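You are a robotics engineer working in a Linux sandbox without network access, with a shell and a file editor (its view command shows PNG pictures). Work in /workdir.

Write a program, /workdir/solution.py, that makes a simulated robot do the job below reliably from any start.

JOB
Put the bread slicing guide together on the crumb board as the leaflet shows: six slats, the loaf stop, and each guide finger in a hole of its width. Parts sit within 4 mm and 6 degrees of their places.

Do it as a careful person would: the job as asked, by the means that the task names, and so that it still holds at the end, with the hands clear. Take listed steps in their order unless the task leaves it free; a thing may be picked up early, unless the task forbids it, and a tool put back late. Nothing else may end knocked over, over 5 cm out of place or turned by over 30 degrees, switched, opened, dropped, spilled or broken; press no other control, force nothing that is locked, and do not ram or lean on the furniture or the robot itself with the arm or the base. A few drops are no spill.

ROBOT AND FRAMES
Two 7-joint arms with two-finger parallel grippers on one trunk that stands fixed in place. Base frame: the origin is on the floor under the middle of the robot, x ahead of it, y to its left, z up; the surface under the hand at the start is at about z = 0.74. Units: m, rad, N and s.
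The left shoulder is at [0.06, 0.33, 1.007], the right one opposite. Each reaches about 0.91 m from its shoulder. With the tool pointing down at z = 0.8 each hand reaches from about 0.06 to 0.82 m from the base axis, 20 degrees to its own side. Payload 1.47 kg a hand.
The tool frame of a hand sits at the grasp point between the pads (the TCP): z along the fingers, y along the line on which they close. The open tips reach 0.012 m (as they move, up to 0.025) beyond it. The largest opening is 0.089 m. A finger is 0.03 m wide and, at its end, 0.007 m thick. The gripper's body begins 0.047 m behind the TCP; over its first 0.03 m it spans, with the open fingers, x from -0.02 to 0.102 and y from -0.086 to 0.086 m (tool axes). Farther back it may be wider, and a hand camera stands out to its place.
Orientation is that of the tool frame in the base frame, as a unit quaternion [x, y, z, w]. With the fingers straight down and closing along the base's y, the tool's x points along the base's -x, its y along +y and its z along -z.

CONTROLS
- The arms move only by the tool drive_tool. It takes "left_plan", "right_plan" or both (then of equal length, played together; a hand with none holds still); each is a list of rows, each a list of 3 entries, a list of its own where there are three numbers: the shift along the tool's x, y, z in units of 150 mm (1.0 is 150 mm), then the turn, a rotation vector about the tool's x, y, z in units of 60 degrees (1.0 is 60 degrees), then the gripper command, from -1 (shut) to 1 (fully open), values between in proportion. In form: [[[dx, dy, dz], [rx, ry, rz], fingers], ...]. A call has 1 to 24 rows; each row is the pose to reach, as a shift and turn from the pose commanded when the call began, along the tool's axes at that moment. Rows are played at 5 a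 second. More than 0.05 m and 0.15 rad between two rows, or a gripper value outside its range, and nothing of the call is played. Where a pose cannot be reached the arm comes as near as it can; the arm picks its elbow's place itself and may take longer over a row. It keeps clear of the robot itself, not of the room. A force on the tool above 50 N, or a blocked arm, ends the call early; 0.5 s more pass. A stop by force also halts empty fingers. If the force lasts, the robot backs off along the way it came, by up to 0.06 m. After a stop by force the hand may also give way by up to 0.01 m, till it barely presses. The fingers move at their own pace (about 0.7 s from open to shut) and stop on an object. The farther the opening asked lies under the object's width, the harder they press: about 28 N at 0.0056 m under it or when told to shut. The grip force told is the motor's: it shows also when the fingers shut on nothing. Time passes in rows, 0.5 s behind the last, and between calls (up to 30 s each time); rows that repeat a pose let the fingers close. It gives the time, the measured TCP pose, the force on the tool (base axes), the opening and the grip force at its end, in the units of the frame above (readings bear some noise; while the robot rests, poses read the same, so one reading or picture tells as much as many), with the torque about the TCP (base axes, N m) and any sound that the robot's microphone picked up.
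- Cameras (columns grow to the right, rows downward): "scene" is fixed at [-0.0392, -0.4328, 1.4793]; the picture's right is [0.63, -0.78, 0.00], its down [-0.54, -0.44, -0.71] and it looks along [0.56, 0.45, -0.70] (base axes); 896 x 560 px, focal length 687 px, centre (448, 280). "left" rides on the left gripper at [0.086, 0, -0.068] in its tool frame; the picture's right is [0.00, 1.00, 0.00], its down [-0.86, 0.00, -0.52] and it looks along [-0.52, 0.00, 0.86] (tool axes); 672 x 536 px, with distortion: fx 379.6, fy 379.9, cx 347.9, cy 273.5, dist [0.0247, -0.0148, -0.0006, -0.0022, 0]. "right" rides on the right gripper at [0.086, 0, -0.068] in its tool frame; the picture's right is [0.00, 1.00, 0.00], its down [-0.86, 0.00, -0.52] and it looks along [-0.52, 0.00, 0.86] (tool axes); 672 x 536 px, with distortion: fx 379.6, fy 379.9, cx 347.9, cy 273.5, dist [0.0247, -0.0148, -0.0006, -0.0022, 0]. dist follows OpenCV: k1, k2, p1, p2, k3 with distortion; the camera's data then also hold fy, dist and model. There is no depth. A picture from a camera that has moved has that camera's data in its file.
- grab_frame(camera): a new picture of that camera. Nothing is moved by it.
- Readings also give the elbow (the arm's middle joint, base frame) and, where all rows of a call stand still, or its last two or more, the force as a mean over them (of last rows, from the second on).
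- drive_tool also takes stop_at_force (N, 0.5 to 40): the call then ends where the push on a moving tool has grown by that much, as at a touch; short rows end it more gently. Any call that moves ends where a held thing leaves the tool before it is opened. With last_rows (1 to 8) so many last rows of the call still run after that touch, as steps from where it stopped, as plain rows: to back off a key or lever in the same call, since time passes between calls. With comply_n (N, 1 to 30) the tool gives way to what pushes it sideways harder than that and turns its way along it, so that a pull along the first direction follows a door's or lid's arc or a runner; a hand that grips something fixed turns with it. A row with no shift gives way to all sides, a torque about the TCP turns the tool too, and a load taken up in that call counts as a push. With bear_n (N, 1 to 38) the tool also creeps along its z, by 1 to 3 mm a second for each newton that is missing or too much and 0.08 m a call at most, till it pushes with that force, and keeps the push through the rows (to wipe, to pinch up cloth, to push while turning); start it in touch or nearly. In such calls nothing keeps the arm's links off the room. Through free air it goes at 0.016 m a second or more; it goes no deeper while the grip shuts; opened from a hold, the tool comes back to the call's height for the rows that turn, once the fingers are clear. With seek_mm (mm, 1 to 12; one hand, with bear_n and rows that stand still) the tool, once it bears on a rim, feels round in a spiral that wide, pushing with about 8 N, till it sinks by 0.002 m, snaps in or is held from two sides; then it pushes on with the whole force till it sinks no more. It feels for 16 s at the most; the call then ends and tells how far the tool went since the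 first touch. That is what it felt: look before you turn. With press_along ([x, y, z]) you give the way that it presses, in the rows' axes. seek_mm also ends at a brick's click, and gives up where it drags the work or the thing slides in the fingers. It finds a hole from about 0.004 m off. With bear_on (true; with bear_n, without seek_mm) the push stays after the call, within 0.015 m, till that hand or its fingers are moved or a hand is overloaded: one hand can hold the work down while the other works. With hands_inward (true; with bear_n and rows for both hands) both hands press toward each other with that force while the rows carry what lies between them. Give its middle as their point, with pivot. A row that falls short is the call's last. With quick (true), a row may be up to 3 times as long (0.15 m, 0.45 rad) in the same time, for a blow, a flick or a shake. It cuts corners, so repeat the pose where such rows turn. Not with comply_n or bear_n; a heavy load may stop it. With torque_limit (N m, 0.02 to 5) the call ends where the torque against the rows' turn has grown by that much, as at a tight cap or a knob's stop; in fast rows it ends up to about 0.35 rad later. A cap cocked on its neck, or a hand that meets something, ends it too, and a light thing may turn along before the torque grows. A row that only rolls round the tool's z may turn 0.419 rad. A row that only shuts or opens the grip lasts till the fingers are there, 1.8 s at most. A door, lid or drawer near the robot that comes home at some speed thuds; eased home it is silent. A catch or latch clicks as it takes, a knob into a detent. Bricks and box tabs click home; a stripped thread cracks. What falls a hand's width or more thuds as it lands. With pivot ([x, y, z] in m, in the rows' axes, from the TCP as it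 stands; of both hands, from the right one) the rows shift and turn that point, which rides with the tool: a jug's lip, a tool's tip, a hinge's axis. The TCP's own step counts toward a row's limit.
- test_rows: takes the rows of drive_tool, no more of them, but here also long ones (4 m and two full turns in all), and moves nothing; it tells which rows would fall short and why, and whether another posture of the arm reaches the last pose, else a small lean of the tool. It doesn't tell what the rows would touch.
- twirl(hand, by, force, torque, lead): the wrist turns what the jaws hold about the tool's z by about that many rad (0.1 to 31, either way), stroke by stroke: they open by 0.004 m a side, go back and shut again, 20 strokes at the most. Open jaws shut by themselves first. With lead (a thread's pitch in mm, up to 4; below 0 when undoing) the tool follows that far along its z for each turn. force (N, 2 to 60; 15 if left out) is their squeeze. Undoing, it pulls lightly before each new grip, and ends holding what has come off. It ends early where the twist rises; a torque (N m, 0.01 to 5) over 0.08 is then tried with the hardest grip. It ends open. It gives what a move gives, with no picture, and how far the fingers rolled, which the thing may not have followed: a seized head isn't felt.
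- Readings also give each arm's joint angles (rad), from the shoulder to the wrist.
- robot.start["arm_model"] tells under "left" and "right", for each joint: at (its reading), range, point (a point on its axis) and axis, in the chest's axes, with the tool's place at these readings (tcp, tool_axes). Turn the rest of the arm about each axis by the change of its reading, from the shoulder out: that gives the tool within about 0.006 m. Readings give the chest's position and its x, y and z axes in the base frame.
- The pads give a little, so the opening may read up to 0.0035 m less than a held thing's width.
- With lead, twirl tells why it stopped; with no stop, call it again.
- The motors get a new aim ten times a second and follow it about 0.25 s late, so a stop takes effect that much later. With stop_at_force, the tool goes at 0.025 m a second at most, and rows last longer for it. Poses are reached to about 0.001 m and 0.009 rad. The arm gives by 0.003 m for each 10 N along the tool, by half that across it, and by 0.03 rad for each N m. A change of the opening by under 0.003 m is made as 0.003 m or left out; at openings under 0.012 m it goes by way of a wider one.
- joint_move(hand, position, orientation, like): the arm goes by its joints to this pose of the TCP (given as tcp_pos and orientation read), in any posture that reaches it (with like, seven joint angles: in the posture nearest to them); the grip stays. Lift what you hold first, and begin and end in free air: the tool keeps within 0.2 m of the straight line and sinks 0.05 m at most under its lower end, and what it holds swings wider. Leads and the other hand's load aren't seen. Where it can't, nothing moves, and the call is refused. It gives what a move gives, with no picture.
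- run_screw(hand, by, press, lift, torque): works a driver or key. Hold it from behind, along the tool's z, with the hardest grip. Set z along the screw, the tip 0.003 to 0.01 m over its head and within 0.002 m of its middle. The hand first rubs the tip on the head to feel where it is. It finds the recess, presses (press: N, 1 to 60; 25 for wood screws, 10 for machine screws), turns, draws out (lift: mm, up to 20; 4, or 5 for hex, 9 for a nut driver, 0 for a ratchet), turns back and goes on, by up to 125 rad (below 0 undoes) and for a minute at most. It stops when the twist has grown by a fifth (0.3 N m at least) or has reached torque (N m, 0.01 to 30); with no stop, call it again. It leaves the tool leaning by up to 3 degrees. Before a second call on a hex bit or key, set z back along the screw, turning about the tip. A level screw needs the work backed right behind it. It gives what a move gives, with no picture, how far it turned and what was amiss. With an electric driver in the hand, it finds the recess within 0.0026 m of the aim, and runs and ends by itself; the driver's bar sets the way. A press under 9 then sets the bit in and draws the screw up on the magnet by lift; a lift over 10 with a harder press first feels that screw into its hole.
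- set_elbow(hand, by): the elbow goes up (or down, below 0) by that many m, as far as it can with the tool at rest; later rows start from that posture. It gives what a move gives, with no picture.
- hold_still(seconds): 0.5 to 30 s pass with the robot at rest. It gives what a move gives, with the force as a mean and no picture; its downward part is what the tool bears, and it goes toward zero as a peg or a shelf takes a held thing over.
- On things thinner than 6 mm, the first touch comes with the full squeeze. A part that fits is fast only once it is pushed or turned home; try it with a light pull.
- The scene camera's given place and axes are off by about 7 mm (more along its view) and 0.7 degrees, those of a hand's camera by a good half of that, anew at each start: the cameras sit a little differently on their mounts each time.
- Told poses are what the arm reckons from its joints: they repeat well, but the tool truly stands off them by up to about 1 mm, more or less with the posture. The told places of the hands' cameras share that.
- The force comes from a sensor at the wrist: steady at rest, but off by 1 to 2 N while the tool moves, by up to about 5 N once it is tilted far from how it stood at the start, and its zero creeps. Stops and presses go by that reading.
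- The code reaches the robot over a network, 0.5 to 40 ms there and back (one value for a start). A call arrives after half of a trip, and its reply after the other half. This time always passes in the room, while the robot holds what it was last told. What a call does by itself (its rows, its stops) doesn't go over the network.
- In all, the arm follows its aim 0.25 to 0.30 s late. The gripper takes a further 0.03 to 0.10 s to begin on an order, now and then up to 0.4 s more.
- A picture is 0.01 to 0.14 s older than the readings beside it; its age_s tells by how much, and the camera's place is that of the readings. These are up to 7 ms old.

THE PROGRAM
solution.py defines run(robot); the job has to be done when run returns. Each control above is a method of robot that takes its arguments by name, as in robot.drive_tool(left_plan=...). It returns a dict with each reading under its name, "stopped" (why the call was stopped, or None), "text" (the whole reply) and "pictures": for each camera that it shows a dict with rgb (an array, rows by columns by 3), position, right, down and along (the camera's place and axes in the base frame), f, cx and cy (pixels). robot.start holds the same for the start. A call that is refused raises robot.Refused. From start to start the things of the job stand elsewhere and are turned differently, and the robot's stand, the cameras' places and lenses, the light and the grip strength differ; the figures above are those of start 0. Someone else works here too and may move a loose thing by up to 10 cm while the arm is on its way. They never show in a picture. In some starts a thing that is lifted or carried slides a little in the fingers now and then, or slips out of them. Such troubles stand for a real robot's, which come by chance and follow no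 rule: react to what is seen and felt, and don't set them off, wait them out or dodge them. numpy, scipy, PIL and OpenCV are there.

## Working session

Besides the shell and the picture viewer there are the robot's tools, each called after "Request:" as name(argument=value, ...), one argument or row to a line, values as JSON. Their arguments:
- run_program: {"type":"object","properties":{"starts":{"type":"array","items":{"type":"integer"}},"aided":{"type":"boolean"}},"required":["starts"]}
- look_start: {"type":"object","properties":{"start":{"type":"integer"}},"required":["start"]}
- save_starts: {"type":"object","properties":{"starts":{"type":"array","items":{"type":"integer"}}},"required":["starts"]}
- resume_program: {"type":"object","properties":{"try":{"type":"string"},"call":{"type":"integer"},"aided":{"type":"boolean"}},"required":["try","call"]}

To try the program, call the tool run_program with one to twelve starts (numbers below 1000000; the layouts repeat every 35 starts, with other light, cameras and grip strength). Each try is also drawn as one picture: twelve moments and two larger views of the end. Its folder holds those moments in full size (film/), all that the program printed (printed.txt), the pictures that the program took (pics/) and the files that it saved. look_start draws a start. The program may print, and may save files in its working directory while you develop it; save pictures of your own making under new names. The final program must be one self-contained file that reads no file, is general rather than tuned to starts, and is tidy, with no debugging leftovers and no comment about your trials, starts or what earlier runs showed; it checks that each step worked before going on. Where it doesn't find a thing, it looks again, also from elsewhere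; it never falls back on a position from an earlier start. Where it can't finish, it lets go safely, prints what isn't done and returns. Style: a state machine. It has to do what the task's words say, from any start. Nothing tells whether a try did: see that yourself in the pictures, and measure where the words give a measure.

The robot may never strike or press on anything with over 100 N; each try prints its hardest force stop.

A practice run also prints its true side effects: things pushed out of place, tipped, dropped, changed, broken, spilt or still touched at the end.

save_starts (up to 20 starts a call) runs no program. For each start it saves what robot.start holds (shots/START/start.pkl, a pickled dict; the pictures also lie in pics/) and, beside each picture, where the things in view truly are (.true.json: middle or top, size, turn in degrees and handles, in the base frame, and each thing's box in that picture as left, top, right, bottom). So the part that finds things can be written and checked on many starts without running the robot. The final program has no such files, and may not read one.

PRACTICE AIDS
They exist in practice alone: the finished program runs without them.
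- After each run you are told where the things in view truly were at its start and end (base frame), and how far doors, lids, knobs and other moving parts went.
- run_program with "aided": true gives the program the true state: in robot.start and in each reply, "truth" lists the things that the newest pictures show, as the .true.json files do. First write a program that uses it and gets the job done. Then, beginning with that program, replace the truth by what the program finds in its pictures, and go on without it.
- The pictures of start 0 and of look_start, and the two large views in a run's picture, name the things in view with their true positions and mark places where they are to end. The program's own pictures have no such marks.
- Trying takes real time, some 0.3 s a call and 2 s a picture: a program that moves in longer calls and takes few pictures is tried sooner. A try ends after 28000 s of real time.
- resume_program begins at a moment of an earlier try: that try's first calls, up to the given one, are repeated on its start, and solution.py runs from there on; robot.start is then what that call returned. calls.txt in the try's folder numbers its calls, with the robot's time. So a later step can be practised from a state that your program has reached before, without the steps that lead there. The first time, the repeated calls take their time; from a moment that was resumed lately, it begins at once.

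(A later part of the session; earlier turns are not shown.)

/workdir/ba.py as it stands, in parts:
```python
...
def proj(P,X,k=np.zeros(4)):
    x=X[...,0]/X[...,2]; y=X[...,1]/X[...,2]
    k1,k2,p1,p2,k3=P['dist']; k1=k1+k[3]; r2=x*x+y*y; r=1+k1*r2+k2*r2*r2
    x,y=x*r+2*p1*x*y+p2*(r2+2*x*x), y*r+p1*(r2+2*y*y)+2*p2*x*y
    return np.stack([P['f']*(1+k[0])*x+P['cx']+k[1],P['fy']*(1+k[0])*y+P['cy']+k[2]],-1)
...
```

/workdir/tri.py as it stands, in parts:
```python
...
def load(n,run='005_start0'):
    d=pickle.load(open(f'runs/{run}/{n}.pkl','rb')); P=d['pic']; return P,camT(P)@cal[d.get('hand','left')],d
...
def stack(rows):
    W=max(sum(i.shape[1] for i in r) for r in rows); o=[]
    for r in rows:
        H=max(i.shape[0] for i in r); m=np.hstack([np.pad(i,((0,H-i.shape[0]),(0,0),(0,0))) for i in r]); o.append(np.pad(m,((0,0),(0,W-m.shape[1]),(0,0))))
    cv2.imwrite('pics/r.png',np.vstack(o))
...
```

View /workdir/pics/r.png

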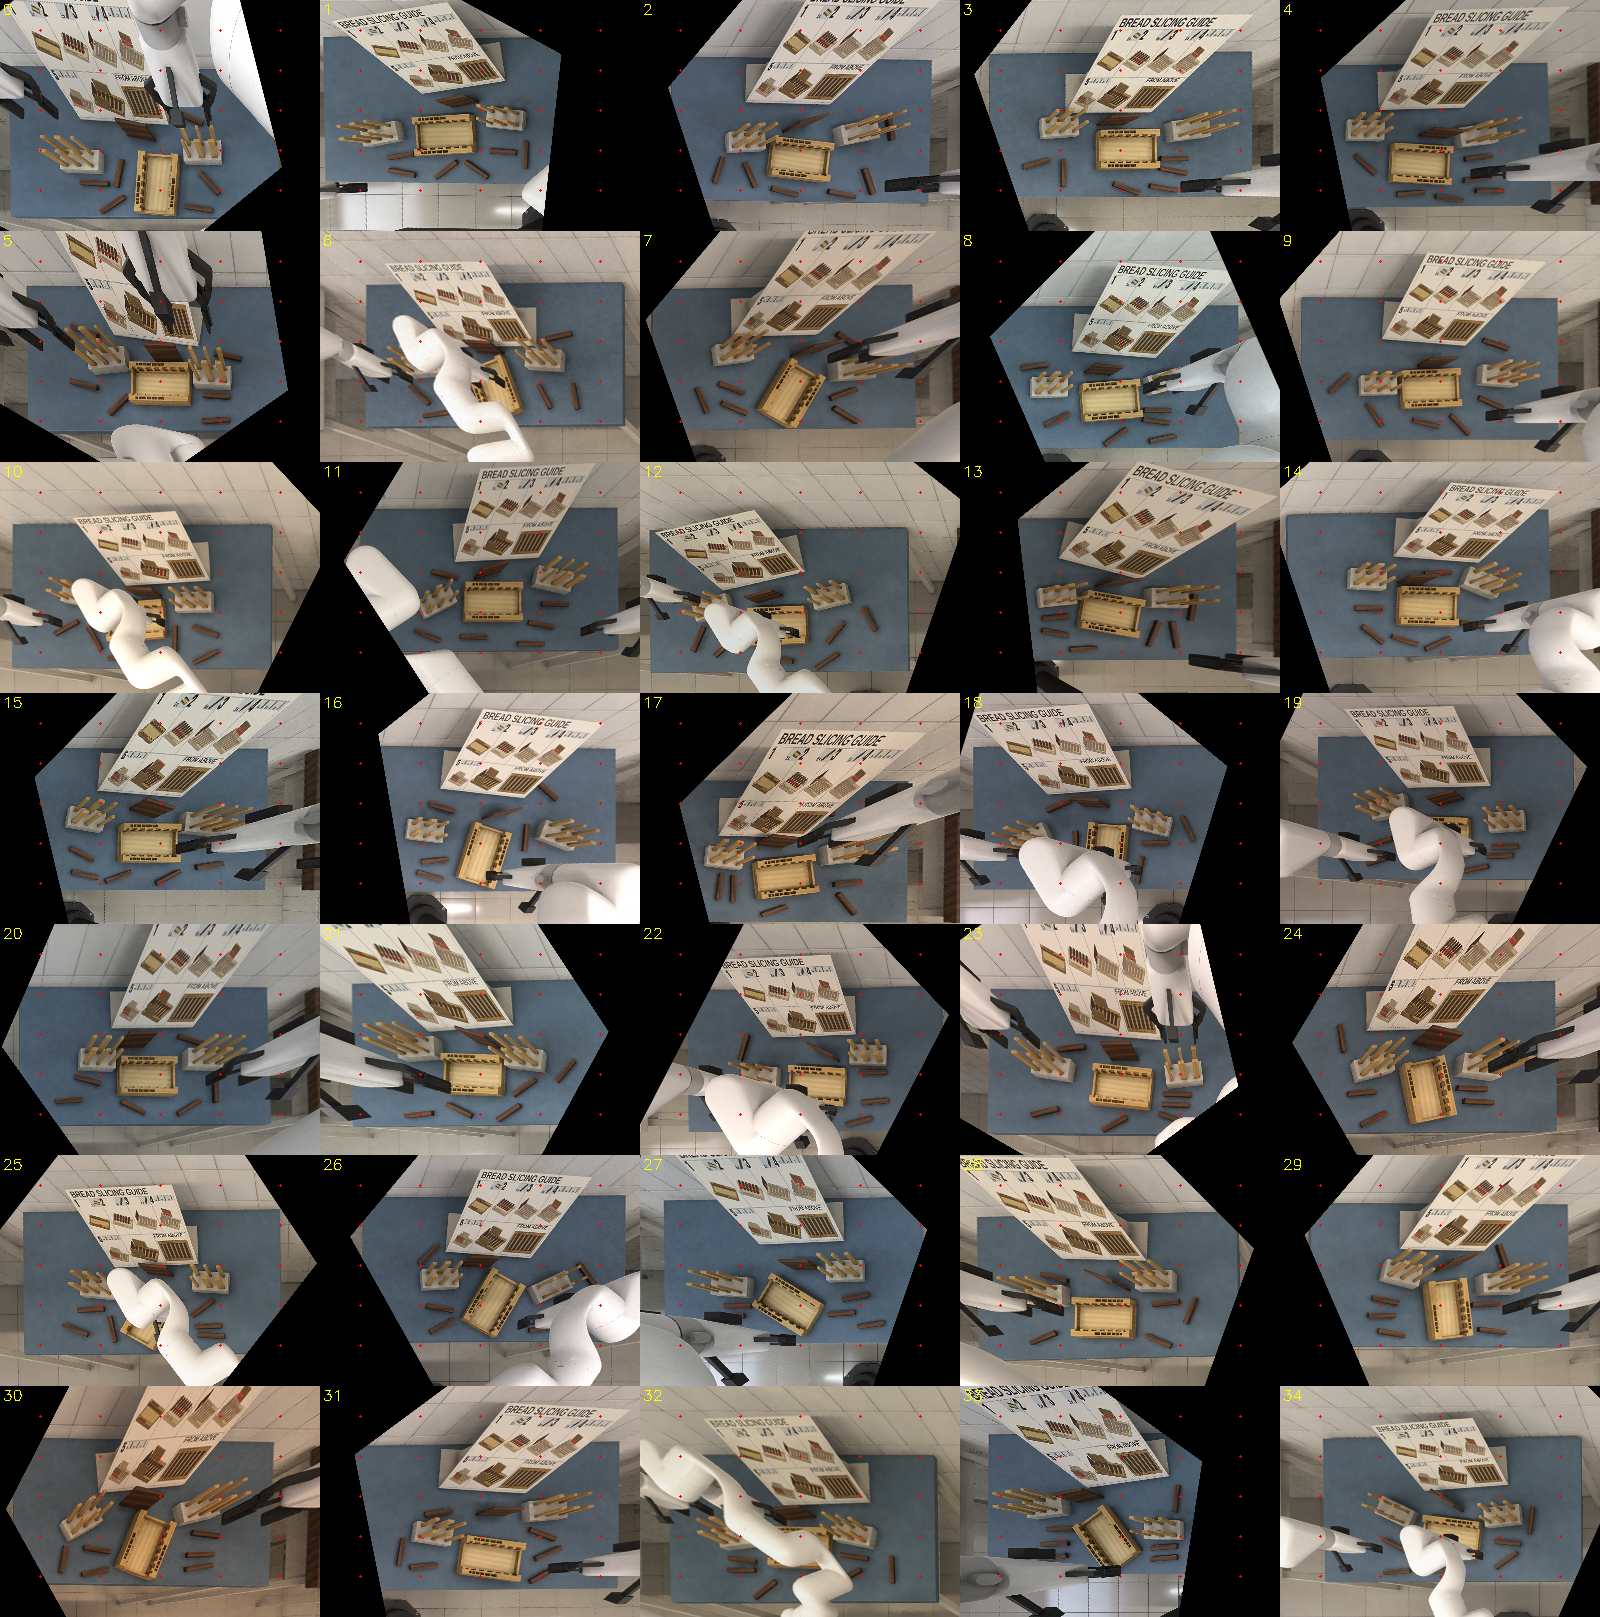

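```bash
cd /workdir
mkdir -p src; cat > src/p1_geom.py <<'EOF'
"""Puts the bread slicing guide together: slats, loaf stop, then the two rows of guide fingers.

The hand cameras find the things and are calibrated on the board. A planner chooses hand and grasp
for each part, and a state machine (class Job) fetches, seats and checks one part after the other.
Lengths are in m, angles in rad, and poses are 4 x 4 matrices in the base frame unless named otherwise.
"""
import itertools
from collections import namedtuple

import cv2
import numpy as np
from scipy.spatial.transform import Rotation


# ---------------------------------------------------------------- geometry

UP = np.array([0.0, 0.0, 1.0])


def pose(shift=(0, 0, 0), turn=(0, 0, 0)):
    """Pose, or stack of poses, from a shift and a rotation vector."""
    shift, turn = np.broadcast_arrays(np.asarray(shift, float), np.asarray(turn, float))
    result = np.zeros(shift.shape[:-1] + (4, 4))
    rotations = Rotation.from_rotvec(turn.reshape(-1, 3).copy()).as_matrix()
    result[..., :3, :3] = rotations.reshape(shift.shape + (3,))
    result[..., :3, 3] = shift
    result[..., 3, 3] = 1
    return result


def frame(x_axis, y_axis, z_axis, origin):
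    columns = np.stack(np.broadcast_arrays(x_axis, y_axis, z_axis, origin), -1)
    result = np.zeros(columns.shape[:-2] + (4, 4))
    result[..., :3, :] = columns
    result[..., 3, 3] = 1
    return result


def invert(poses):
    result = np.zeros_like(poses)
    result[..., :3, :3] = np.swapaxes(poses[..., :3, :3], -1, -2)
    result[..., :3, 3:] = -result[..., :3, :3] @ poses[..., :3, 3:]
    result[..., 3, 3] = 1
    return result


def carry(place, points):
    return points @ place[:3, :3].T + place[:3, 3]


def shifted(poses, shift):
    result = poses.copy()
    result[..., :3, 3] += shift
    return result


def turn_of(poses):
    return Rotation.from_matrix(poses[..., :3, :3]).as_rotvec()


def difference(first, second):
    """Distance and angle between two poses."""
    step = invert(first) @ second
    return length(step[..., :3, 3]), length(turn_of(step))


def length(vectors):
    return np.linalg.norm(vectors, axis=-1)


def unit(vectors):
    return vectors / np.maximum(length(vectors)[..., None], 1e-12)


def dot(first, second):
    return (first * second).sum(-1)


def wrap(angle):
    return (angle + np.pi) % (2 * np.pi) - np.pi


class Boxes(namedtuple("Boxes", "poses halves colours")):
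    """A set of boxes: their poses, half sizes and colour classes."""

    @staticmethod
    def join(sets):
        return Boxes(*(np.concatenate(field) for field in zip(*sets)))

    @staticmethod
    def spanning(spans, colour):
        """Boxes along the axes, each given as (x0, x1, y0, y1, z0, z1)."""
        spans = np.reshape(spans, (-1, 3, 2))
        return Boxes(pose(spans.mean(2)), np.ptp(spans, axis=2) / 2, np.full(len(spans), colour))

    def at(self, place):
        return self._replace(poses=place @ self.poses)

    def grown(self, margin):
        return self._replace(halves=self.halves + margin)

    def entries(self, origin, targets):
        """Where the rays to the targets enter each box: 1 is at the target, infinity is a miss."""
        inverse = invert(self.poses)
        start = (inverse[:, :3, :3] @ origin + inverse[:, :3, 3])[:, None]
        way = (targets - origin) @ self.poses[:, :3, :3]
        way[np.abs(way) < 1e-9] = 1e-9
        middle, half = -start / way, self.halves[:, None] / np.abs(way)
        enter, leave = (middle - half).max(2), (middle + half).min(2)
        return np.where((enter < leave) & (leave > 0), enter, np.inf).T

    def gaps(self, poses, halves, enough=0.03):
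        """Least gap from these boxes to others, whose poses may be stacked in any shape."""
        shape = poses.shape[:-2]
        halves = np.broadcast_to(halves, shape + (3,)).reshape(-1, 3)
        poses = poses.reshape(-1, 4, 4)
        least = np.full(len(poses), enough)
        radii = length(halves)
        for inverse, own in zip(invert(self.poses), self.halves):
            centres = carry(inverse, poses[:, :3, 3])
            near = np.flatnonzero(length(np.maximum(np.abs(centres) - own, 0)) - radii < least)
            if len(near):
                gap = separation(own, centres[near], inverse[:3, :3] @ poses[near, :3, :3], halves[near])
                least[near] = np.minimum(least[near], gap)
        return least.reshape(shape)


def separation(own, centres, rotations, halves):
    """Widest gap along the separating axes between a box at the origin and each of some others."""
    sizes = np.abs(rotations)
    first = np.abs(centres) - own - (sizes @ halves[..., None])[..., 0]
    second = np.abs((centres[:, None] @ rotations)[:, 0]) - own @ sizes - halves
    a, b = [1, 2, 0], [2, 0, 1]
    apart = np.abs(centres[:, b, None] * rotations[:, a] - centres[:, a, None] * rotations[:, b])
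    taken = (own[a, None] * sizes[:, b] + own[b, None] * sizes[:, a]
             + halves[:, None, a] * sizes[:, :, b] + halves[:, None, b] * sizes[:, :, a])
    sine = np.sqrt(np.maximum(1 - rotations ** 2, 0))
    crossed = np.where(sine > 0.05, (apart - taken) / np.maximum(sine, 0.05), -1)
    return np.maximum(np.maximum(first, second).max(1), crossed.max((1, 2)))
EOF
cat > src/p2_models.py <<'EOF'


# ---------------------------------------------------------------- the things

TABLE_Z = 0.74
UNSEEN, BLUE, BROWN, WOOD, PALE, BLACK = range(6)


class Kind:
    """Shape and colour of a sort of thing, in a frame at its middle.

    Its outline is a box, with the edges of its two z faces chamfered.
    """

    def __init__(self, name, size, colour, chamfer=0.0, spans=None):
        self.name, self.colour = name, colour
        self.half = np.array(size) / 2
        signs = np.array(list(itertools.product((-1, 1), repeat=3)))
        self.corners = np.vstack([signs * (self.half - [chamfer, chamfer, 0]),
                                  signs * (self.half - [0, 0, chamfer])])
        self.boxes = Boxes.spanning(spans or np.stack([-self.half, self.half], 1), colour)
        turns = pose(turn=np.pi * np.vstack([np.zeros(3), np.eye(3)]))
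        square = size[0] == size[1]
        self.symmetries = np.vstack([turns, turns @ pose(turn=UP * np.pi / 2)]) if square else turns

    def standing(self, x, y, yaw):
        """Its pose when it stands on the table."""
        return pose((x, y, TABLE_Z + self.half[2]), UP * yaw)


SLAT = Kind("slat", (0.024, 0.135, 0.012), BROWN, 0.002)
STOP = Kind("loaf stop", (0.012, 0.135, 0.080), BROWN, 0.002)
NARROW = Kind("narrow guide finger", (0.012, 0.012, 0.105), WOOD, 0.0015)
MEDIUM = Kind("medium guide finger", (0.018, 0.012, 0.105), WOOD, 0.0015)
WIDE = Kind("wide guide finger", (0.026, 0.012, 0.105), WOOD, 0.0015)
FINGERS = (NARROW, MEDIUM, WIDE)
RACK = Kind("rack", (0.180, 0.094, 0.026), PALE)
BOARD = Kind("crumb board", (0.280, 0.184, 0.032), WOOD, spans=[
    (-0.14, 0.14, 0.060, 0.092, -0.016, 0.016), (-0.14, 0.14, -0.092, -0.060, -0.016, 0.016),
    (-0.14, -0.13, -0.06, 0.06, -0.016, 0.004), (0.13, 0.14, -0.06, 0.06, -0.016, 0.004),
    (-0.13, 0.13, -0.06, 0.06, -0.016, -0.008)])
LEAFLET = Kind("leaflet", (0.004, 0.420, 0.300), PALE)
LEAFLET_LEAN = np.radians(28)

# The board's seats, in its own frame; the loaf stop is at its -x end.
PLAY = 0.0004
STOP_X, STOP_FLOOR = -0.119, -0.008
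NOTCH_XS, NOTCH_FLOOR, RAIL_Y = (-0.088, -0.049, -0.010, 0.029, 0.068, 0.107), 0.004, 0.060
HOLES = ((-0.101, NARROW), (-0.085, NARROW), (-0.066, MEDIUM), (-0.044, MEDIUM), (-0.018, WIDE), (0.012, WIDE))
HOLE_Y, HOLE_FLOOR = 0.080, -0.006
RACK_HOLES, RACK_FLOOR = list(itertools.product((-0.06, 0.0, 0.06), (-0.028, 0.028))), -0.007


class Thing:
    """Something on the table. A part also knows the seat that it sits in, if any."""

    def __init__(self, kind, place, seat=None):
        self.kind, self.pose, self.seat = kind, place, seat
        self.failures = 0

    @property
    def boxes(self):
        return self.kind.boxes.at(self.pose)

    @property
    def position(self):
        return self.pose[:3, 3]


class Seat:
    """A place for a part in the board or in a rack. The board's seats carry their step of the leaflet."""

    def __init__(self, holder, kind, x, y, floor, step=None):
        self.holder, self.kind, self.step = holder, kind, step
        self.local = pose((x, y, floor + kind.half[2]))
        self.depth = holder.kind.half[2] - floor

    @property
    def pose(self):
        return self.holder.pose @ self.local


def board_seats(board):
    seats = [Seat(board, SLAT, x, 0, NOTCH_FLOOR, step=2) for x in NOTCH_XS]
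    seats.append(Seat(board, STOP, STOP_X, 0, STOP_FLOOR, step=3))
    for step, side in ((4, 1), (5, -1)):
        seats += [Seat(board, kind, x, side * HOLE_Y, HOLE_FLOOR, step) for x, kind in HOLES]
    return seats


def board_edges():
    """Points on the edges of the rails' top faces, with the direction that leads off the face."""
    end, side = BOARD.half[:2]
    lines = [((-end, side), (end, side)), ((end, side), (end, RAIL_Y)), ((-end, RAIL_Y), (-end, side))]
    for x, kind in HOLES:
        dx, dy = kind.half[:2] + PLAY
        ring = [(x - dx, HOLE_Y - dy), (x + dx, HOLE_Y - dy), (x + dx, HOLE_Y + dy), (x - dx, HOLE_Y + dy)]
        lines += zip(ring, ring[1:] + ring[:1])
    for x, kind in [(STOP_X, STOP)] + [(x, SLAT) for x in NOTCH_XS]:
        dx, dy = kind.half[:2] + PLAY
        notch = [(x + dx, RAIL_Y), (x + dx, dy), (x - dx, dy), (x - dx, RAIL_Y)]
        lines += zip(notch, notch[1:])
    lines = np.concatenate([np.array(lines), np.full((len(lines), 2, 1), BOARD.half[2])], 2)
    points, ways = along_lines(lines[:, 0], lines[:, 1], 0.004)
    outward = np.cross(UP, ways)
    mirror = np.array([1, -1, 1])
    return tuple(np.vstack([half, half * mirror]) for half in (points, ways, outward))


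def along_lines(starts, ends, spacing):
    """Evenly spread points inside some line segments, and the direction of the line at each."""
    counts = np.maximum((length(ends - starts) / spacing).astype(int), 1)
    line = np.repeat(np.arange(len(counts)), counts)
    share = np.concatenate([np.arange(1, count + 1) / (count + 1) for count in counts])
    return starts[line] + share[:, None] * (ends - starts)[line], unit(ends - starts)[line]


BOARD_EDGES = board_edges()


# ---------------------------------------------------------------- the robot's body

MAX_OPENING = 0.089
PAD_HALF_WIDTH, PAD_LENGTH = 0.015, 0.039
CAMERA_PITCH = np.radians(31.12)
UPPER_ARM, FOREARM = np.hypot(0.293, 0.0525), np.hypot(0.3425, 0.0775)
UPPER_ARM_BEND, FOREARM_BEND = np.arctan2(0.0525, 0.293), np.arctan2(0.0775, 0.3425)
WRIST_OFFSET, WRIST_TO_TCP = 0.076, 0.247
MAX_STRETCH, MAX_ROLL = 0.640, 2.92
FINGERS_DOWN = pose(turn=(0, np.pi, 0))
PALM = Boxes.spanning([(-0.022, 0.031, -0.051, 0.051, -0.075, -0.047),
                       (-0.034, 0.037, -0.051, 0.051, -0.150, -0.075),
                       (-0.056, -0.030, -0.022, 0.022, -0.119, -0.077),
                       (0.037, 0.085, -0.006, 0.006, -0.122, -0.083),
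                       (-0.043, 0.043, -0.043, 0.043, -0.290, -0.150)], BLACK)
CAMERA_HOUSING = Boxes(pose([(0.093, 0, -0.080)], (0, -CAMERA_PITCH, 0)), np.full((1, 3), 0.0135), np.array([BLACK]))


def tip_of(opening):
    """How far the fingertips stand out beyond the TCP; they swing on links."""
    return np.sqrt(0.055 ** 2 - (opening / 2 - 0.009) ** 2) - 0.030


def jaw_boxes(opening):
    """Pads (the first two boxes), finger backs and links, in the tool frame."""
    inner, tip = opening / 2, tip_of(opening)
    swing = np.arcsin((inner - 0.009) / 0.055)
    pivot, joint = np.array([0, 0.035, -0.091]), np.array([0, inner + 0.009, tip - 0.046])
    knee = pivot + 0.051 * np.array([0, np.sin(swing + 0.40), np.cos(swing + 0.40)])
    sets = [Boxes.spanning([(-0.0155, 0.0155, inner, inner + 0.007, tip - PAD_LENGTH, tip)], BLACK),
            Boxes.spanning([(-0.008, 0.008, inner, inner + 0.013, tip - 0.045, tip - 0.009)], BLACK)]
    for start, end, half_width in ((joint, np.array([0, 0.02, -0.076]), 0.014), (joint, knee, 0.012), (knee, pivot, 0.007)):
        way = unit(end - start)
        place = frame([1, 0, 0], np.cross(way, [1, 0, 0]), way, (start + end) / 2)
        half = np.array([[half_width, 0.007, length(end - start) / 2 + 0.005]])
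        sets.append(Boxes(place[None], half, np.array([BLACK])))
    return Boxes.join([boxes.at(side) for boxes in sets for side in (np.eye(4), pose(turn=UP * np.pi))])


def tool_pose(position, heading, lean=0.0):
    """Tool pose with the camera toward the heading, and the fingers leaning that way from straight down."""
    return pose(position, UP * (heading + np.pi)) @ FINGERS_DOWN @ pose(turn=(0, lean, 0))


class Posture:
    """The arm with its elbow up, at a stack of tool poses."""

    def __init__(self, shoulder, tools):
        axis = tools[..., :3, 2]
        flange = tools[..., :3, 3] - WRIST_TO_TCP * axis
        forearm = unit(flange - shoulder)
        for _ in range(6):
            offset = unit(forearm - dot(forearm, axis)[..., None] * axis)
            self.wrist = flange - WRIST_OFFSET * offset
            span = self.wrist - shoulder
            self.stretch = length(span)
            ahead = unit(span * [1, 1, 0])
            rise = np.arcsin(span[..., 2] / self.stretch)
            upper = rise + corner_angle(UPPER_ARM, self.stretch, FOREARM)
            lower = rise - corner_angle(FOREARM, self.stretch, UPPER_ARM) - FOREARM_BEND
            forearm = np.cos(lower)[..., None] * ahead + np.sin(lower)[..., None] * UP
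        self.heading = np.arctan2(ahead[..., 1], ahead[..., 0])
        self.lean = np.pi / 2 - upper - UPPER_ARM_BEND
        self.fold = upper + UPPER_ARM_BEND - lower
        self.bend = np.arccos(np.clip(dot(forearm, axis), -1, 1))
        self.roll = np.arctan2(dot(offset, tools[..., :3, 1]), dot(offset, tools[..., :3, 0]))
        self.reachable = ((self.stretch < MAX_STRETCH) & (self.stretch > 0.2) & (np.abs(self.roll) < MAX_ROLL)
                          & (self.bend > 0.25) & (self.bend < 2.2))

    def joints(self, side):
        """Joint angles of the left (side 1) or right (side -1) arm."""
        return [float(angle) for angle in (-side * self.heading, self.lean, 0, self.fold, 0, self.bend, side * self.roll)]


def corner_angle(first, second, opposite):
    return np.arccos(np.clip((first ** 2 + second ** 2 - opposite ** 2) / (2 * first * second), -1, 1))
EOF
cat > t1.py <<'EOF'
exec(open('src/p1_geom.py').read()+open('src/p2_models.py').read())
import pickle
np.set_printoptions(precision=3,suppress=True)
for n in ('lc0','lc1','lc3','lc5','s0','rc1','rc3'):
    d=pickle.load(open(f'runs/005_start0/{n}.pkl','rb')); h=d['hand']; s=1 if h=='left' else -1
    Tm=pose(d[h+'_tcp_pos'],Rotation.from_quat(d[h+'_orientation']).as_rotvec())
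    print(np.array(Posture(np.array([.06,.33*s,1.007]),Tm).joints(s)),d[h+'_joint angles'])
for w in (.089,.04,.012): print(tip_of(w), jaw_boxes(w).poses[::2,:3,3].round(3).tolist())
# overlay of the hand model on the side pictures and own pictures
import tri,ba
o=[]
for n,cam in (('g90_89','r'),('g90_12','r'),('g0_40','r'),('own89','l'),('own40','l'),('own12','l')):
    P,C,d=tri.load(n); Tm=pose(d['left_tcp_pos'],Rotation.from_quat(d['left_orientation']).as_rotvec())
    im=(255*(P['rgb'][...,::-1]/255.)**.7).astype(np.uint8).copy()
    if cam=='r': im=cv2.resize(im,None,fx=2.5,fy=2.5); k=2.5
    else: k=1
    B=Boxes.join([jaw_boxes(d['left_gripper_width'])]+([PALM,CAMERA_HOUSING] if cam=='r' else [])).at(invert(C)@Tm)
    for p,hf in zip(B.poses,B.halves):
        c=carry(p,np.array(list(itertools.product((-1,1),repeat=3)))*hf)
        if c[:,2].min()>.01: cv2.polylines(im,[cv2.convexHull((ba.proj(P,c)*k).astype(np.int32))],True,(0,0,255))
    o.append(im[790:1326,540:1212] if cam=='r' else im)
tri.stack([[cv2.resize(i,None,fx=.75,fy=.75) for i in r] for r in(o[:3],o[3:])])
EOF
python3 t1.py
```

```text
[ 0.675  0.387  0.     1.712  0.     1.33  -2.55 ] [0.784, 0.389, -0.127, 1.71, 0.265, 1.339, -2.583]
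[ 0.771  0.175  0.     2.027  0.     0.936 -1.324] [0.979, 0.18, -0.218, 2.026, 0.052, 0.937, -1.36]
[0.772 0.176 0.    2.025 0.    0.938 0.774] [1.244, 0.201, -0.496, 2.025, 0.115, 0.942, 0.689]
[ 0.673  0.009  0.     2.27   0.     0.659 -1.321] [1.285, 0.012, -0.613, 2.267, 0.588, 0.663, -1.33]
[ 0.368  0.065  0.     2.332  0.     0.745 -2.987] [1.044, 0.086, -0.677, 2.33, 0.084, 0.749, -3.046]
[ 0.71   0.097  0.     2.123  0.     0.925 -1.386] [2.71, -0.25, -1.946, 2.117, -0.284, 0.955, -1.175]
[0.71  0.09  0.    2.134 0.    0.911 0.714] [2.731, -0.223, -1.976, 2.126, -0.255, 0.937, 0.902]
0.01200892762258994 [[0.0, 0.048, -0.007], [0.0, 0.051, -0.015], [0.0, 0.037, -0.055], [0.0, 0.067, -0.051], [0.0, 0.058, -0.079]]
0.02388877434122992 [[0.0, 0.024, 0.004], [0.0, 0.027, -0.003], [0.0, 0.024, -0.049], [0.0, 0.046, -0.036], [0.0, 0.049, -0.07]]
0.024918120870983926 [[0.0, 0.01, 0.005], [0.0, 0.012, -0.002], [0.0, 0.018, -0.049], [0.0, 0.034, -0.032], [0.0, 0.044, -0.067]]
```

View /workdir/pics/r.png

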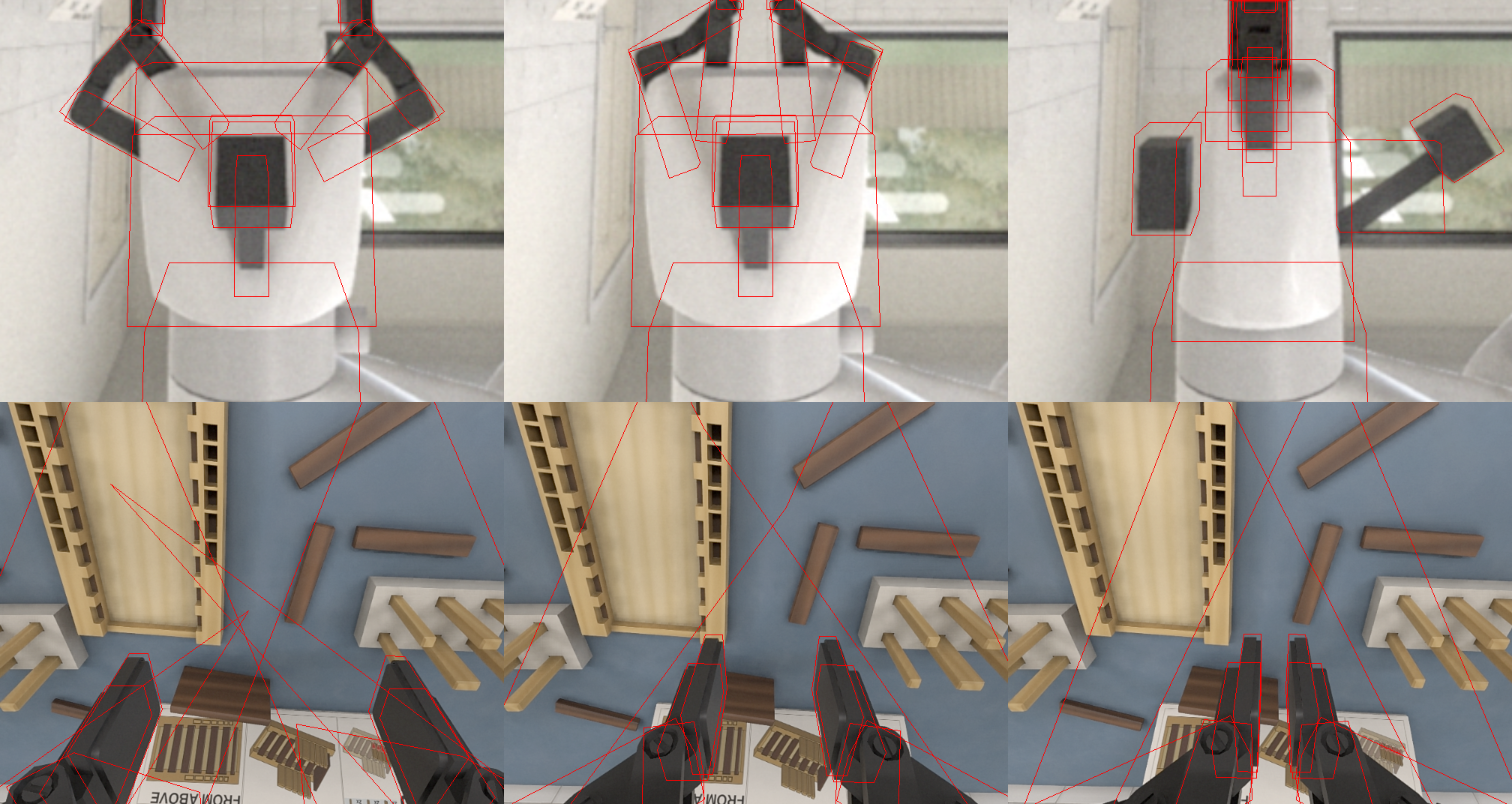

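```bash
cd /workdir; cat > src/p3_vision.py <<'EOF'


# ---------------------------------------------------------------- pictures

TABLE_TINT = np.array([-0.20, 0.17])
Fit = namedtuple("Fit", "pose support count")
FLAT = np.array([0.01, 0.01, 0.0004, 0.002, 0.002, 0.1])
FREE = np.array([0.01, 0.01, 0.01, 0.1, 0.1, 0.1])


def told_camera(picture):
    place = frame(picture["right"], picture["down"], picture["along"], picture["position"])
    return pose(place[:3, 3], turn_of(place))


def sample(image, pixels, interpolation=cv2.INTER_LINEAR):
    pixels = pixels.astype(np.float32)
    return cv2.remap(image, pixels[..., 0], pixels[..., 1], interpolation)


class Shot:
    """A picture of a hand camera, with a colour class for each pixel."""

    def __init__(self, hand, picture):
        self.hand = hand
        self.told = told_camera(picture)
        self.tool = self.told @ invert(hand.told_mount)
        self.focal = np.array([picture["f"], picture.get("fy", picture["f"])])
        self.centre = np.array([picture["cx"], picture["cy"]]) - 0.5
        self.distortion = picture.get("dist", np.zeros(5))
        self.image = np.asarray(picture["rgb"], np.float32)
        self.jaws = self.outline_mask(jaw_boxes(hand.opening).grown(0.0012).at(self.tool))
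        self.classes = self.classify()

    @property
    def camera(self):
        return self.told @ self.hand.mount_error

    def pixels(self, points):
        """Pixels of points given in the camera's frame."""
        flat = points[..., :2] / np.maximum(points[..., 2:], 1e-3)
        x, y = np.moveaxis(np.clip(flat, -3, 3), -1, 0)
        k1, k2, p1, p2, k3 = self.distortion
        square = np.minimum(x * x + y * y, 1.6)
        radial = 1 + square * (k1 + square * (k2 + square * k3))
        bent = np.stack([x * radial + 2 * p1 * x * y + p2 * (square + 2 * x * x),
                         y * radial + 2 * p2 * x * y + p1 * (square + 2 * y * y)], -1)
        return bent * self.focal + self.centre

    def project(self, points):
        return self.pixels(carry(invert(self.camera), points))

    def classes_at(self, points):
        return sample(self.classes, self.project(points), cv2.INTER_NEAREST)

    def outline_mask(self, boxes):
        mask = np.zeros(self.image.shape[:2], np.uint8)
        signs = np.array(list(itertools.product((-1, 1), repeat=3)))
        for place, half in zip(boxes.poses, boxes.halves):
            corners = np.round(self.project(carry(place, signs * half))).astype(np.int32)
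            cv2.fillConvexPoly(mask, cv2.convexHull(corners), 1)
        return mask

    def classify(self):
        """Colour classes, judged against the table's blue so that the camera's cast drops out."""
        smooth = cv2.GaussianBlur(self.image, (0, 0), 1.0) + 4
        tint = np.log(smooth[..., ::2] / smooth[..., 1:2])
        light = smooth[..., 1]
        usable = ((self.jaws == 0) & (light > 50))[::4, ::4]
        tints, lights = tint[::4, ::4][usable], light[::4, ::4][usable]
        if self.hand.table_tint is None:
            self.hand.table_tint = tints[np.argsort(tints[:, 1] - tints[:, 0])[int(0.9 * len(tints))]]
        table = length(tints - self.hand.table_tint) < 0.08
        if table.mean() > 0.1:
            self.hand.table_tint, self.hand.table_light = np.median(tints[table], 0), np.median(lights[table])
        red, blue = np.moveaxis(tint - self.hand.table_tint + TABLE_TINT, -1, 0)
        light = light / self.hand.table_light
        classes = np.where(light > 0.6, PALE, BLACK).astype(np.uint8)
        classes[(blue < -0.25) | ((blue < -0.12) & (smooth[..., 0] > 250))] = WOOD
        classes[(red > 0.11) & (blue > 0.01 - 1.25 * red) & (light < 1.35)] = BROWN
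        classes[(blue - red > 0.2) & (smooth[..., 2] < 250)] = BLUE
        classes[self.jaws > 0] = UNSEEN
        return classes

    def find_edges(self, kind, place, blockers, reach):
        """Looks for a thing's edges within reach (pixels) of where its pose puts them.

        Gives the points looked for (own frame), the pixels found, the edges' normals and which were found.
        """
        eye = self.camera[:3, 3]
        points, ways, outward = edge_points(kind, carry(invert(place), eye))
        pixels = self.project(carry(place, points))
        tangents = unit(self.project(carry(place, points + 0.001 * ways)) - pixels)
        normals = tangents[:, ::-1] * [-1, 1]
        normals *= np.sign(dot(self.project(carry(place, points + 0.001 * outward)) - pixels, normals))[:, None]
        border = reach + 4
        clear = ((pixels > border) & (pixels < np.array(self.image.shape[1::-1]) - border)).all(1)
        for step in (-3, 0, 3):
            clear &= sample(self.jaws, (pixels + step * normals)[None], cv2.INTER_NEAREST)[0] == 0
        if len(blockers.poses):
            entries = blockers.grown(0.0005).entries(eye, carry(place, points + 0.001 * outward))
            clear &= entries.min(1) > 0.995
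            if kind not in (BOARD, RACK):
                behind = entries.argmin(1)
                clear &= np.isinf(entries.min(1)) | (blockers.colours[behind] != kind.colour)
        points, pixels, normals, tangents = points[clear], pixels[clear], normals[clear], tangents[clear]
        if not len(points):
            return points, pixels, normals, np.zeros(0, bool)
        offsets, found = self.strongest_steps(kind, pixels, normals, tangents, reach)
        return points, pixels + offsets[:, None] * normals, normals, found

    def strongest_steps(self, kind, pixels, normals, tangents, reach):
        """Along each normal, the offset of the best step out of the thing's colour."""
        steps = np.arange(-reach - 2.5, reach + 2.6, 0.5)
        line = pixels[:, None] + steps[:, None] * normals[:, None]
        profile = sum(sample(self.image, line + side * tangents[:, None]) for side in (-1, 0, 1)) / 3
        own = sample(self.classes, line, cv2.INTER_NEAREST) == kind.colour
        change = profile[:, 5:-3] - profile[:, 3:-5]
        inside, outside = own[:, :-8], own[:, 8:]
        if kind in (BOARD, RACK):
            slope, belief = -change[..., :2].mean(2), 0.3 + 0.7 * inside
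        else:
            slope, belief = length(change), (0.3 + 0.7 * inside) * (1 - 0.9 * outside)
        strength = slope / np.sqrt(profile[:, 4:-4].mean(2) + 10) * belief
        peaks = (slope[:, 1:-1] >= slope[:, 2:]) & (slope[:, 1:-1] > slope[:, :-2])
        scores = np.minimum(strength[:, 1:-1], 2.5) * peaks * np.exp(-0.5 * (steps[5:-5] / reach) ** 2)
        rows, best = np.arange(len(pixels)), scores.argmax(1)
        before, peak, after = (slope[rows, best + step] for step in range(3))
        fraction = 0.25 * (before - after) / np.minimum(before - 2 * peak + after, -1e-6)
        return steps[5:-5][best] + fraction, scores.max(1) > 0.35


def edge_points(kind, eye):
    """Points, directions and outward directions of the edges by which a thing is measured from this eye."""
    if kind is BOARD:
        return BOARD_EDGES
    if kind is RACK:
        ring = np.array([(1, 1, 1), (1, -1, 1), (-1, -1, 1), (-1, 1, 1)]) * kind.half
        points, ways = along_lines(ring, np.roll(ring, -1, 0), 0.005)
        return points, ways, np.cross(UP, ways)
    ahead = unit(-eye)
    across = unit(np.cross(ahead, np.eye(3)[np.abs(ahead).argmin()]))
    rays = (kind.corners - eye) @ np.stack([across, np.cross(ahead, across), ahead], 1)
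    flat = (rays[:, :2] / np.maximum(rays[:, 2:], 1e-3)).astype(np.float32)
    ring = kind.corners[cv2.convexHull(flat, returnPoints=False)[:, 0]]
    starts, ends = ring, np.roll(ring, -1, 0)
    long = length(ends - starts) > 0.005
    pieces = [along_lines(start[None], end[None], np.clip(length(end - start) / 12, 0.002, 0.01))
              for start, end in zip(starts[long], ends[long])]
    points, ways = (np.vstack(field) for field in zip(*pieces))
    outward = unit(np.cross(ways, points - eye))
    return points, ways, outward * np.sign(dot(outward, points))[:, None]


def adjust(kind, shots, blockers, place_of, camera_of, spread, reaches):
    """Finds the unknowns that lay a thing's edges on those of the pictures.

    place_of(x) and camera_of(x, shot) give the poses for the unknowns x, which are expected within their
    spread of zero. Gives x and, for each picture, the edge points in view and those that agree.
    """
    x = np.zeros(len(spread))
    nudges = np.diag(spread * 1e-3)
    for reach in reaches:
        edges = [shot.find_edges(kind, shot.camera @ invert(camera_of(x, shot)) @ place_of(x),
                                 blockers, reach) for shot in shots]

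        def misses(x):
            place = place_of(x)
            return [dot(shot.pixels(carry(invert(camera_of(x, shot)) @ place, points[found])) - pixels[found],
                        normals[found]) for shot, (points, pixels, normals, found) in zip(shots, edges)]

        miss = np.concatenate(misses(x))
        slopes = np.stack([np.concatenate(misses(x + nudge)) - miss for nudge in nudges], 1) * 1e3
        step = np.zeros(len(x))
        for scale in np.maximum(reach * np.array([1, 0.5, 0.3, 0.2, 0.2]), 0.4):
            weights = 0.15 / (scale ** 2 + (miss + slopes @ step) ** 2)
            step = -np.linalg.solve(slopes.T @ (slopes * weights[:, None]) + np.eye(len(x)),
                                    slopes.T @ (weights * miss) + x / spread)
        x = x + step * spread
    in_view = np.array([len(points) for points, *_ in edges])
    return x, in_view, np.array([(np.abs(miss) < 1.2).sum() for miss in misses(x)])


def measure(kind, guess, shots, blockers, spread=FLAT, reaches=(8, 5, 3, 2), pivot=None):
    """A thing's pose near a guess. The spread is along the pivot's axes, or else the base axes at its middle."""
    pivot = pose(guess[:3, 3]) if pivot is None else pivot
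    relative = invert(pivot) @ guess

    def place_of(x):
        return pivot @ pose(x[:3], x[3:]) @ relative

    x, in_view, agreeing = adjust(kind, shots, blockers, place_of, lambda x, shot: shot.camera, spread, reaches)
    return Fit(place_of(x), agreeing.sum() / max(in_view.sum(), 20), agreeing.sum())


def calibrate(hands, board, shots, blockers):
    """Corrects the mounts of the hand cameras, and the board's pose, by pictures of the board from all round.

    Gives the share of the board's edges that agree in the worst of the pictures that show much of it.
    """
    errors = {hand: hand.mount_error for hand in hands}
    spread = np.concatenate([FLAT] + [[0.004] * 3 + [0.012] * 3] * len(hands)
                            + [[0.0004] * 3 + [0.0008] * 3] * len(shots))

    def part(x, index):
        return pose(x[6 * index:6 * index + 3], x[6 * index + 3:6 * index + 6])

    def error_of(x, hand):
        return errors[hand] @ part(x, 1 + hands.index(hand))

    def camera_of(x, shot):
        return shot.told @ part(x, 1 + len(hands) + shots.index(shot)) @ error_of(x, shot.hand)

    x, in_view, agreeing = adjust(BOARD, shots, blockers, lambda x: board.pose @ part(x, 0), camera_of,
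                                  spread, (14, 10, 6, 4, 2, 2))
    board.pose = board.pose @ part(x, 0)
    for hand in hands:
        hand.mount_error = error_of(x, hand)
    return (agreeing / np.maximum(in_view, 1))[in_view > 0.5 * in_view.max()].min()


class Chart:
    """What some pictures show at each cell of a grid over the table."""

    CELL = 0.004
    XS, YS = np.arange(0.16, 1.16, CELL), np.arange(-0.84, 0.84, CELL)

    def __init__(self, shots):
        self.shots = shots
        self.grid = np.stack(np.meshgrid(self.XS, self.YS, TABLE_Z, indexing="ij"), -1)[:, :, 0]
        self.layers = {}

    def count(self, height, *colours):
        """In how many pictures each cell, at this height over the table, shows one of the colours."""
        if height not in self.layers:
            self.layers[height] = np.array([shot.classes_at(self.grid + UP * height) for shot in self.shots])
        return np.isin(self.layers[height], colours).sum(0).astype(np.float32)

    def share(self, height, colours, others):
        own = self.count(height, *colours)
        return own / (own + self.count(height, *others) + 0.2)

    def bare(self, height):
        """Cells through which some picture sees the table."""
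        return np.minimum(self.count(height, BLUE), 1)

    def covered(self, thing, margin):
        local = carry(invert(thing.pose), self.grid)
        return (np.abs(local[..., :2]) < thing.kind.half[:2] + margin).all(-1)

    def scan(self, half, inside, around, yaws, band=0.012):
        """Yields score, x, y and yaw of rectangles by how well they fit the maps for their inside and their rim."""
        size = int((length(half[:2]) + 2 * band) / self.CELL) + 1
        dx, dy = np.mgrid[-size:size + 1, -size:size + 1] * self.CELL
        best, best_yaw = np.zeros(inside.shape, np.float32), np.zeros(inside.shape)
        for yaw in yaws:
            out = np.maximum(np.abs(dx * np.cos(yaw) + dy * np.sin(yaw)) - half[0],
                             np.abs(dy * np.cos(yaw) - dx * np.sin(yaw)) - half[1])
            score = 1
            for image, kernel in ((inside, out < 0), (around, (out > 0.002) & (out < 0.002 + band))):
                score = score * cv2.filter2D(image, -1, (kernel / kernel.sum()).astype(np.float32),
                                             borderType=cv2.BORDER_CONSTANT)
            best_yaw[score > best] = yaw
            best = np.maximum(best, score)
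        while best.max() > 0.15:
            cell = np.unravel_index(best.argmax(), best.shape)
            yaw = best_yaw[cell]
            yield (best[cell], *self.grid[cell][:2], yaw)
            local = carry(invert(pose(self.grid[cell], UP * yaw)), self.grid)
            best[(np.abs(local[..., :2]) < half[:2] + 0.008).all(-1)] = 0
EOF
cat > src/p4_hand.py <<'EOF'


# ---------------------------------------------------------------- moving a hand

class Setback(Exception):
    """A step did not go as planned."""


def straight(start, goal):
    """Closely spaced poses on the straight way from one pose to another."""
    distance, angle = difference(start, goal)
    shares = np.linspace(0, 1, int(max(distance / 0.008, angle / 0.04)) + 2)[:, None]
    turns = pose(turn=shares * turn_of(invert(start) @ goal))
    return shifted(start @ turns, shares * (goal[:3, 3] - start[:3, 3]))


class Hand:
    """One arm with its gripper and camera."""

    def __init__(self, robot, name, side):
        self.robot, self.name, self.side = robot, name, side
        self.shoulder = np.array(robot.start["chest position"]) + [0.06, 0.33 * side, 0]
        self.read(robot.start)
        self.asked_opening = MAX_OPENING
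        self.told_mount = invert(self.pose) @ told_camera(robot.start["pictures"][name])
        self.mount_error = np.eye(4)
        self.table_tint, self.table_light = None, 110.0

    def read(self, reply):
        turn = Rotation.from_quat(reply[self.name + "_orientation"]).as_rotvec()
        self.pose = pose(reply[self.name + "_tcp_pos"], turn)
        self.opening = reply[self.name + "_gripper_width"]
        self.joints = np.array(reply[self.name + "_joint angles"])
        self.elbow = np.array(reply[self.name + "_elbow"])
        self.stopped = reply["stopped"]

    def posture(self, tools):
        return Posture(self.shoulder, tools)

    def look(self):
        return Shot(self, self.robot.grab_frame(camera=self.name)["pictures"][self.name])

    def drive(self, poses, **options):
        steps = invert(self.pose) @ np.asarray(poses)
        fingers = float(np.clip(2 * self.asked_opening / MAX_OPENING - 1, -1, 1))
        rows = [[(shift / 0.15).tolist(), (turn / np.radians(60)).tolist(), fingers]
                for shift, turn in zip(steps[:, :3, 3], turn_of(steps))]
        self.read(self.robot.drive_tool(**{self.name + "_plan": rows}, **options))

    def follow(self, path, pace=0.04):
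        """Goes along a path, by about pace (m) a row, and comes to rest at its end."""
        distances, angles = difference(path[:-1], path[1:])
        clock = np.concatenate([[0], np.cumsum(np.maximum(distances / pace, angles / 0.125) + 1e-6)])
        times = np.linspace(0, clock[-1], int(clock[-1]) + 2)[1:]
        spots = np.interp(times, clock, np.arange(len(path)))
        before = np.minimum(spots.astype(int), len(path) - 2)
        steps, shares = invert(path[before]) @ path[before + 1], (spots - before)[:, None]
        rows = path[before] @ pose(shares * steps[:, :3, 3], shares * turn_of(steps))
        for part in np.array_split(np.concatenate([rows, rows[-1:]]), len(rows) // 23 + 1):
            self.drive(part)
            distance, angle = difference(self.pose, part[-1])
            if self.stopped or distance > 0.012 or angle > 0.06:
                raise Setback(f"the {self.name} hand did not get there: {self.stopped or 'it fell short'}")

    def settle(self, goal, tolerance=0.0004):
        """Takes out what is left between the pose reached and the goal."""
        for _ in range(3):
            distance, angle = difference(self.pose, goal)
            if distance < tolerance and angle < 8 * tolerance:
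                return
            self.follow(straight(self.pose, goal), pace=0.02)

    def feel(self, goal, force):
        """Goes straight to the goal, slowly; tells whether something stopped it on the way."""
        count = int(difference(self.pose, goal)[0] / 0.02) + 1
        step = invert(self.pose) @ goal
        shares = np.arange(1, count + 1)[:, None] / count
        self.drive(self.pose @ pose(shares * step[:3, 3], shares * turn_of(step)), stop_at_force=force)
        return bool(self.stopped)

    def set_opening(self, opening):
        self.asked_opening = opening
        self.drive([self.pose] * 2)

    def swing_to(self, goal):
        """Goes to a pose in free air by the joints, which brings the elbow back up."""
        self.read(self.robot.joint_move(hand=self.name, position=goal[:3, 3].tolist(),
                                        orientation=Rotation.from_matrix(goal[:3, :3]).as_quat().tolist(),
                                        like=self.posture(goal).joints(self.side)))
EOF
cat > src/exp_survey.py <<'EOF'
import pickle, time
def run(robot):
    hands=[Hand(robot,'left',1),Hand(robot,'right',-1)]
    out=[]; shots=[]
    def look(h):
        P=robot.grab_frame(camera=h.name)['pictures'][h.name]; s=Shot(h,P); shots.append(s)
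        out.append((h.name,h.opening,dict(P)))
    def go(h,T):
        try: h.follow(straight(h.pose,T))
        except Setback as e: print(e)
    def view(h,x,y,z=1.16,lean=CAMERA_PITCH,head=None):
        head=np.arctan2(y-h.shoulder[1],x-h.shoulder[0]) if head is None else head
        T=tool_pose((0,0,0),head,lean); return shifted(T,np.array([x,y,z])-(T@h.told_mount)[:3,3])
    for h in hands:
        t=time.time()
        try: h.swing_to(view(h,0.50,0.45*h.side))
        except robot.Refused as e: print('refused',e)
        print(h.name,h.joints,h.stopped,time.time()-t)
    for h in hands:
        look(h)
        for x,y in((0.76,0.42),(0.70,0.10),(0.48,0.10)):
            T=view(h,x,y*h.side,head=0 if y>.3 else None); go(h,T); look(h); print(h.name,h.posture(T).stretch,h.joints)
        go(h,view(h,0.50,0.45*h.side))
    ch=Chart(shots)
    sc,x,y,yaw=next(ch.scan(BOARD.half,ch.share(0.032,[WOOD],[BLUE,PALE]),ch.bare(0.032),np.radians(np.arange(0,180,3))))
    print('board',sc,x,y,np.degrees(yaw))
    for h in hands:
        base=np.arctan2(y-h.shoulder[1],x-h.shoulder[0])
        for d,lean in((-1.9,0),(-0.9,.2),(0,0.35),(0.9,.2),(1.9,0)):
            T=tool_pose((0,0,0),base+d,lean); C=T@h.told_mount
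            T=shifted(T,np.array([x,y,0.772])-C[:3,2]*(0.24/-C[2,2])-C[:3,3])
            for _ in range(3): T=shifted(T,-max(0,h.posture(T).stretch-0.63)*np.array([np.cos(base),np.sin(base),0]))
            go(h,T)
            if abs(d)!=0.9: look(h); print(h.name,T[:3,3].round(3),h.posture(T).stretch,h.joints)
        go(h,view(h,0.50,0.45*h.side))
    pickle.dump(out,open('survey.pkl','wb'))
    h=hands[0]
    for r in(0.70,0.71,0.715,0.72,0.725):
        T=tool_pose((0.06+r*np.cos(.3),0.33+r*np.sin(.3),0.86),0.3); step=invert(h.pose)@T
        if not robot.start.get('truth'): break
        go(h,T); print(r,h.posture(T).stretch,difference(h.pose,T),h.joints)
EOF
cat src/p1_geom.py src/p2_models.py src/p3_vision.py src/p4_hand.py src/exp_survey.py > solution.py; python3 -c "import solution"
```

```text
(no output)
```

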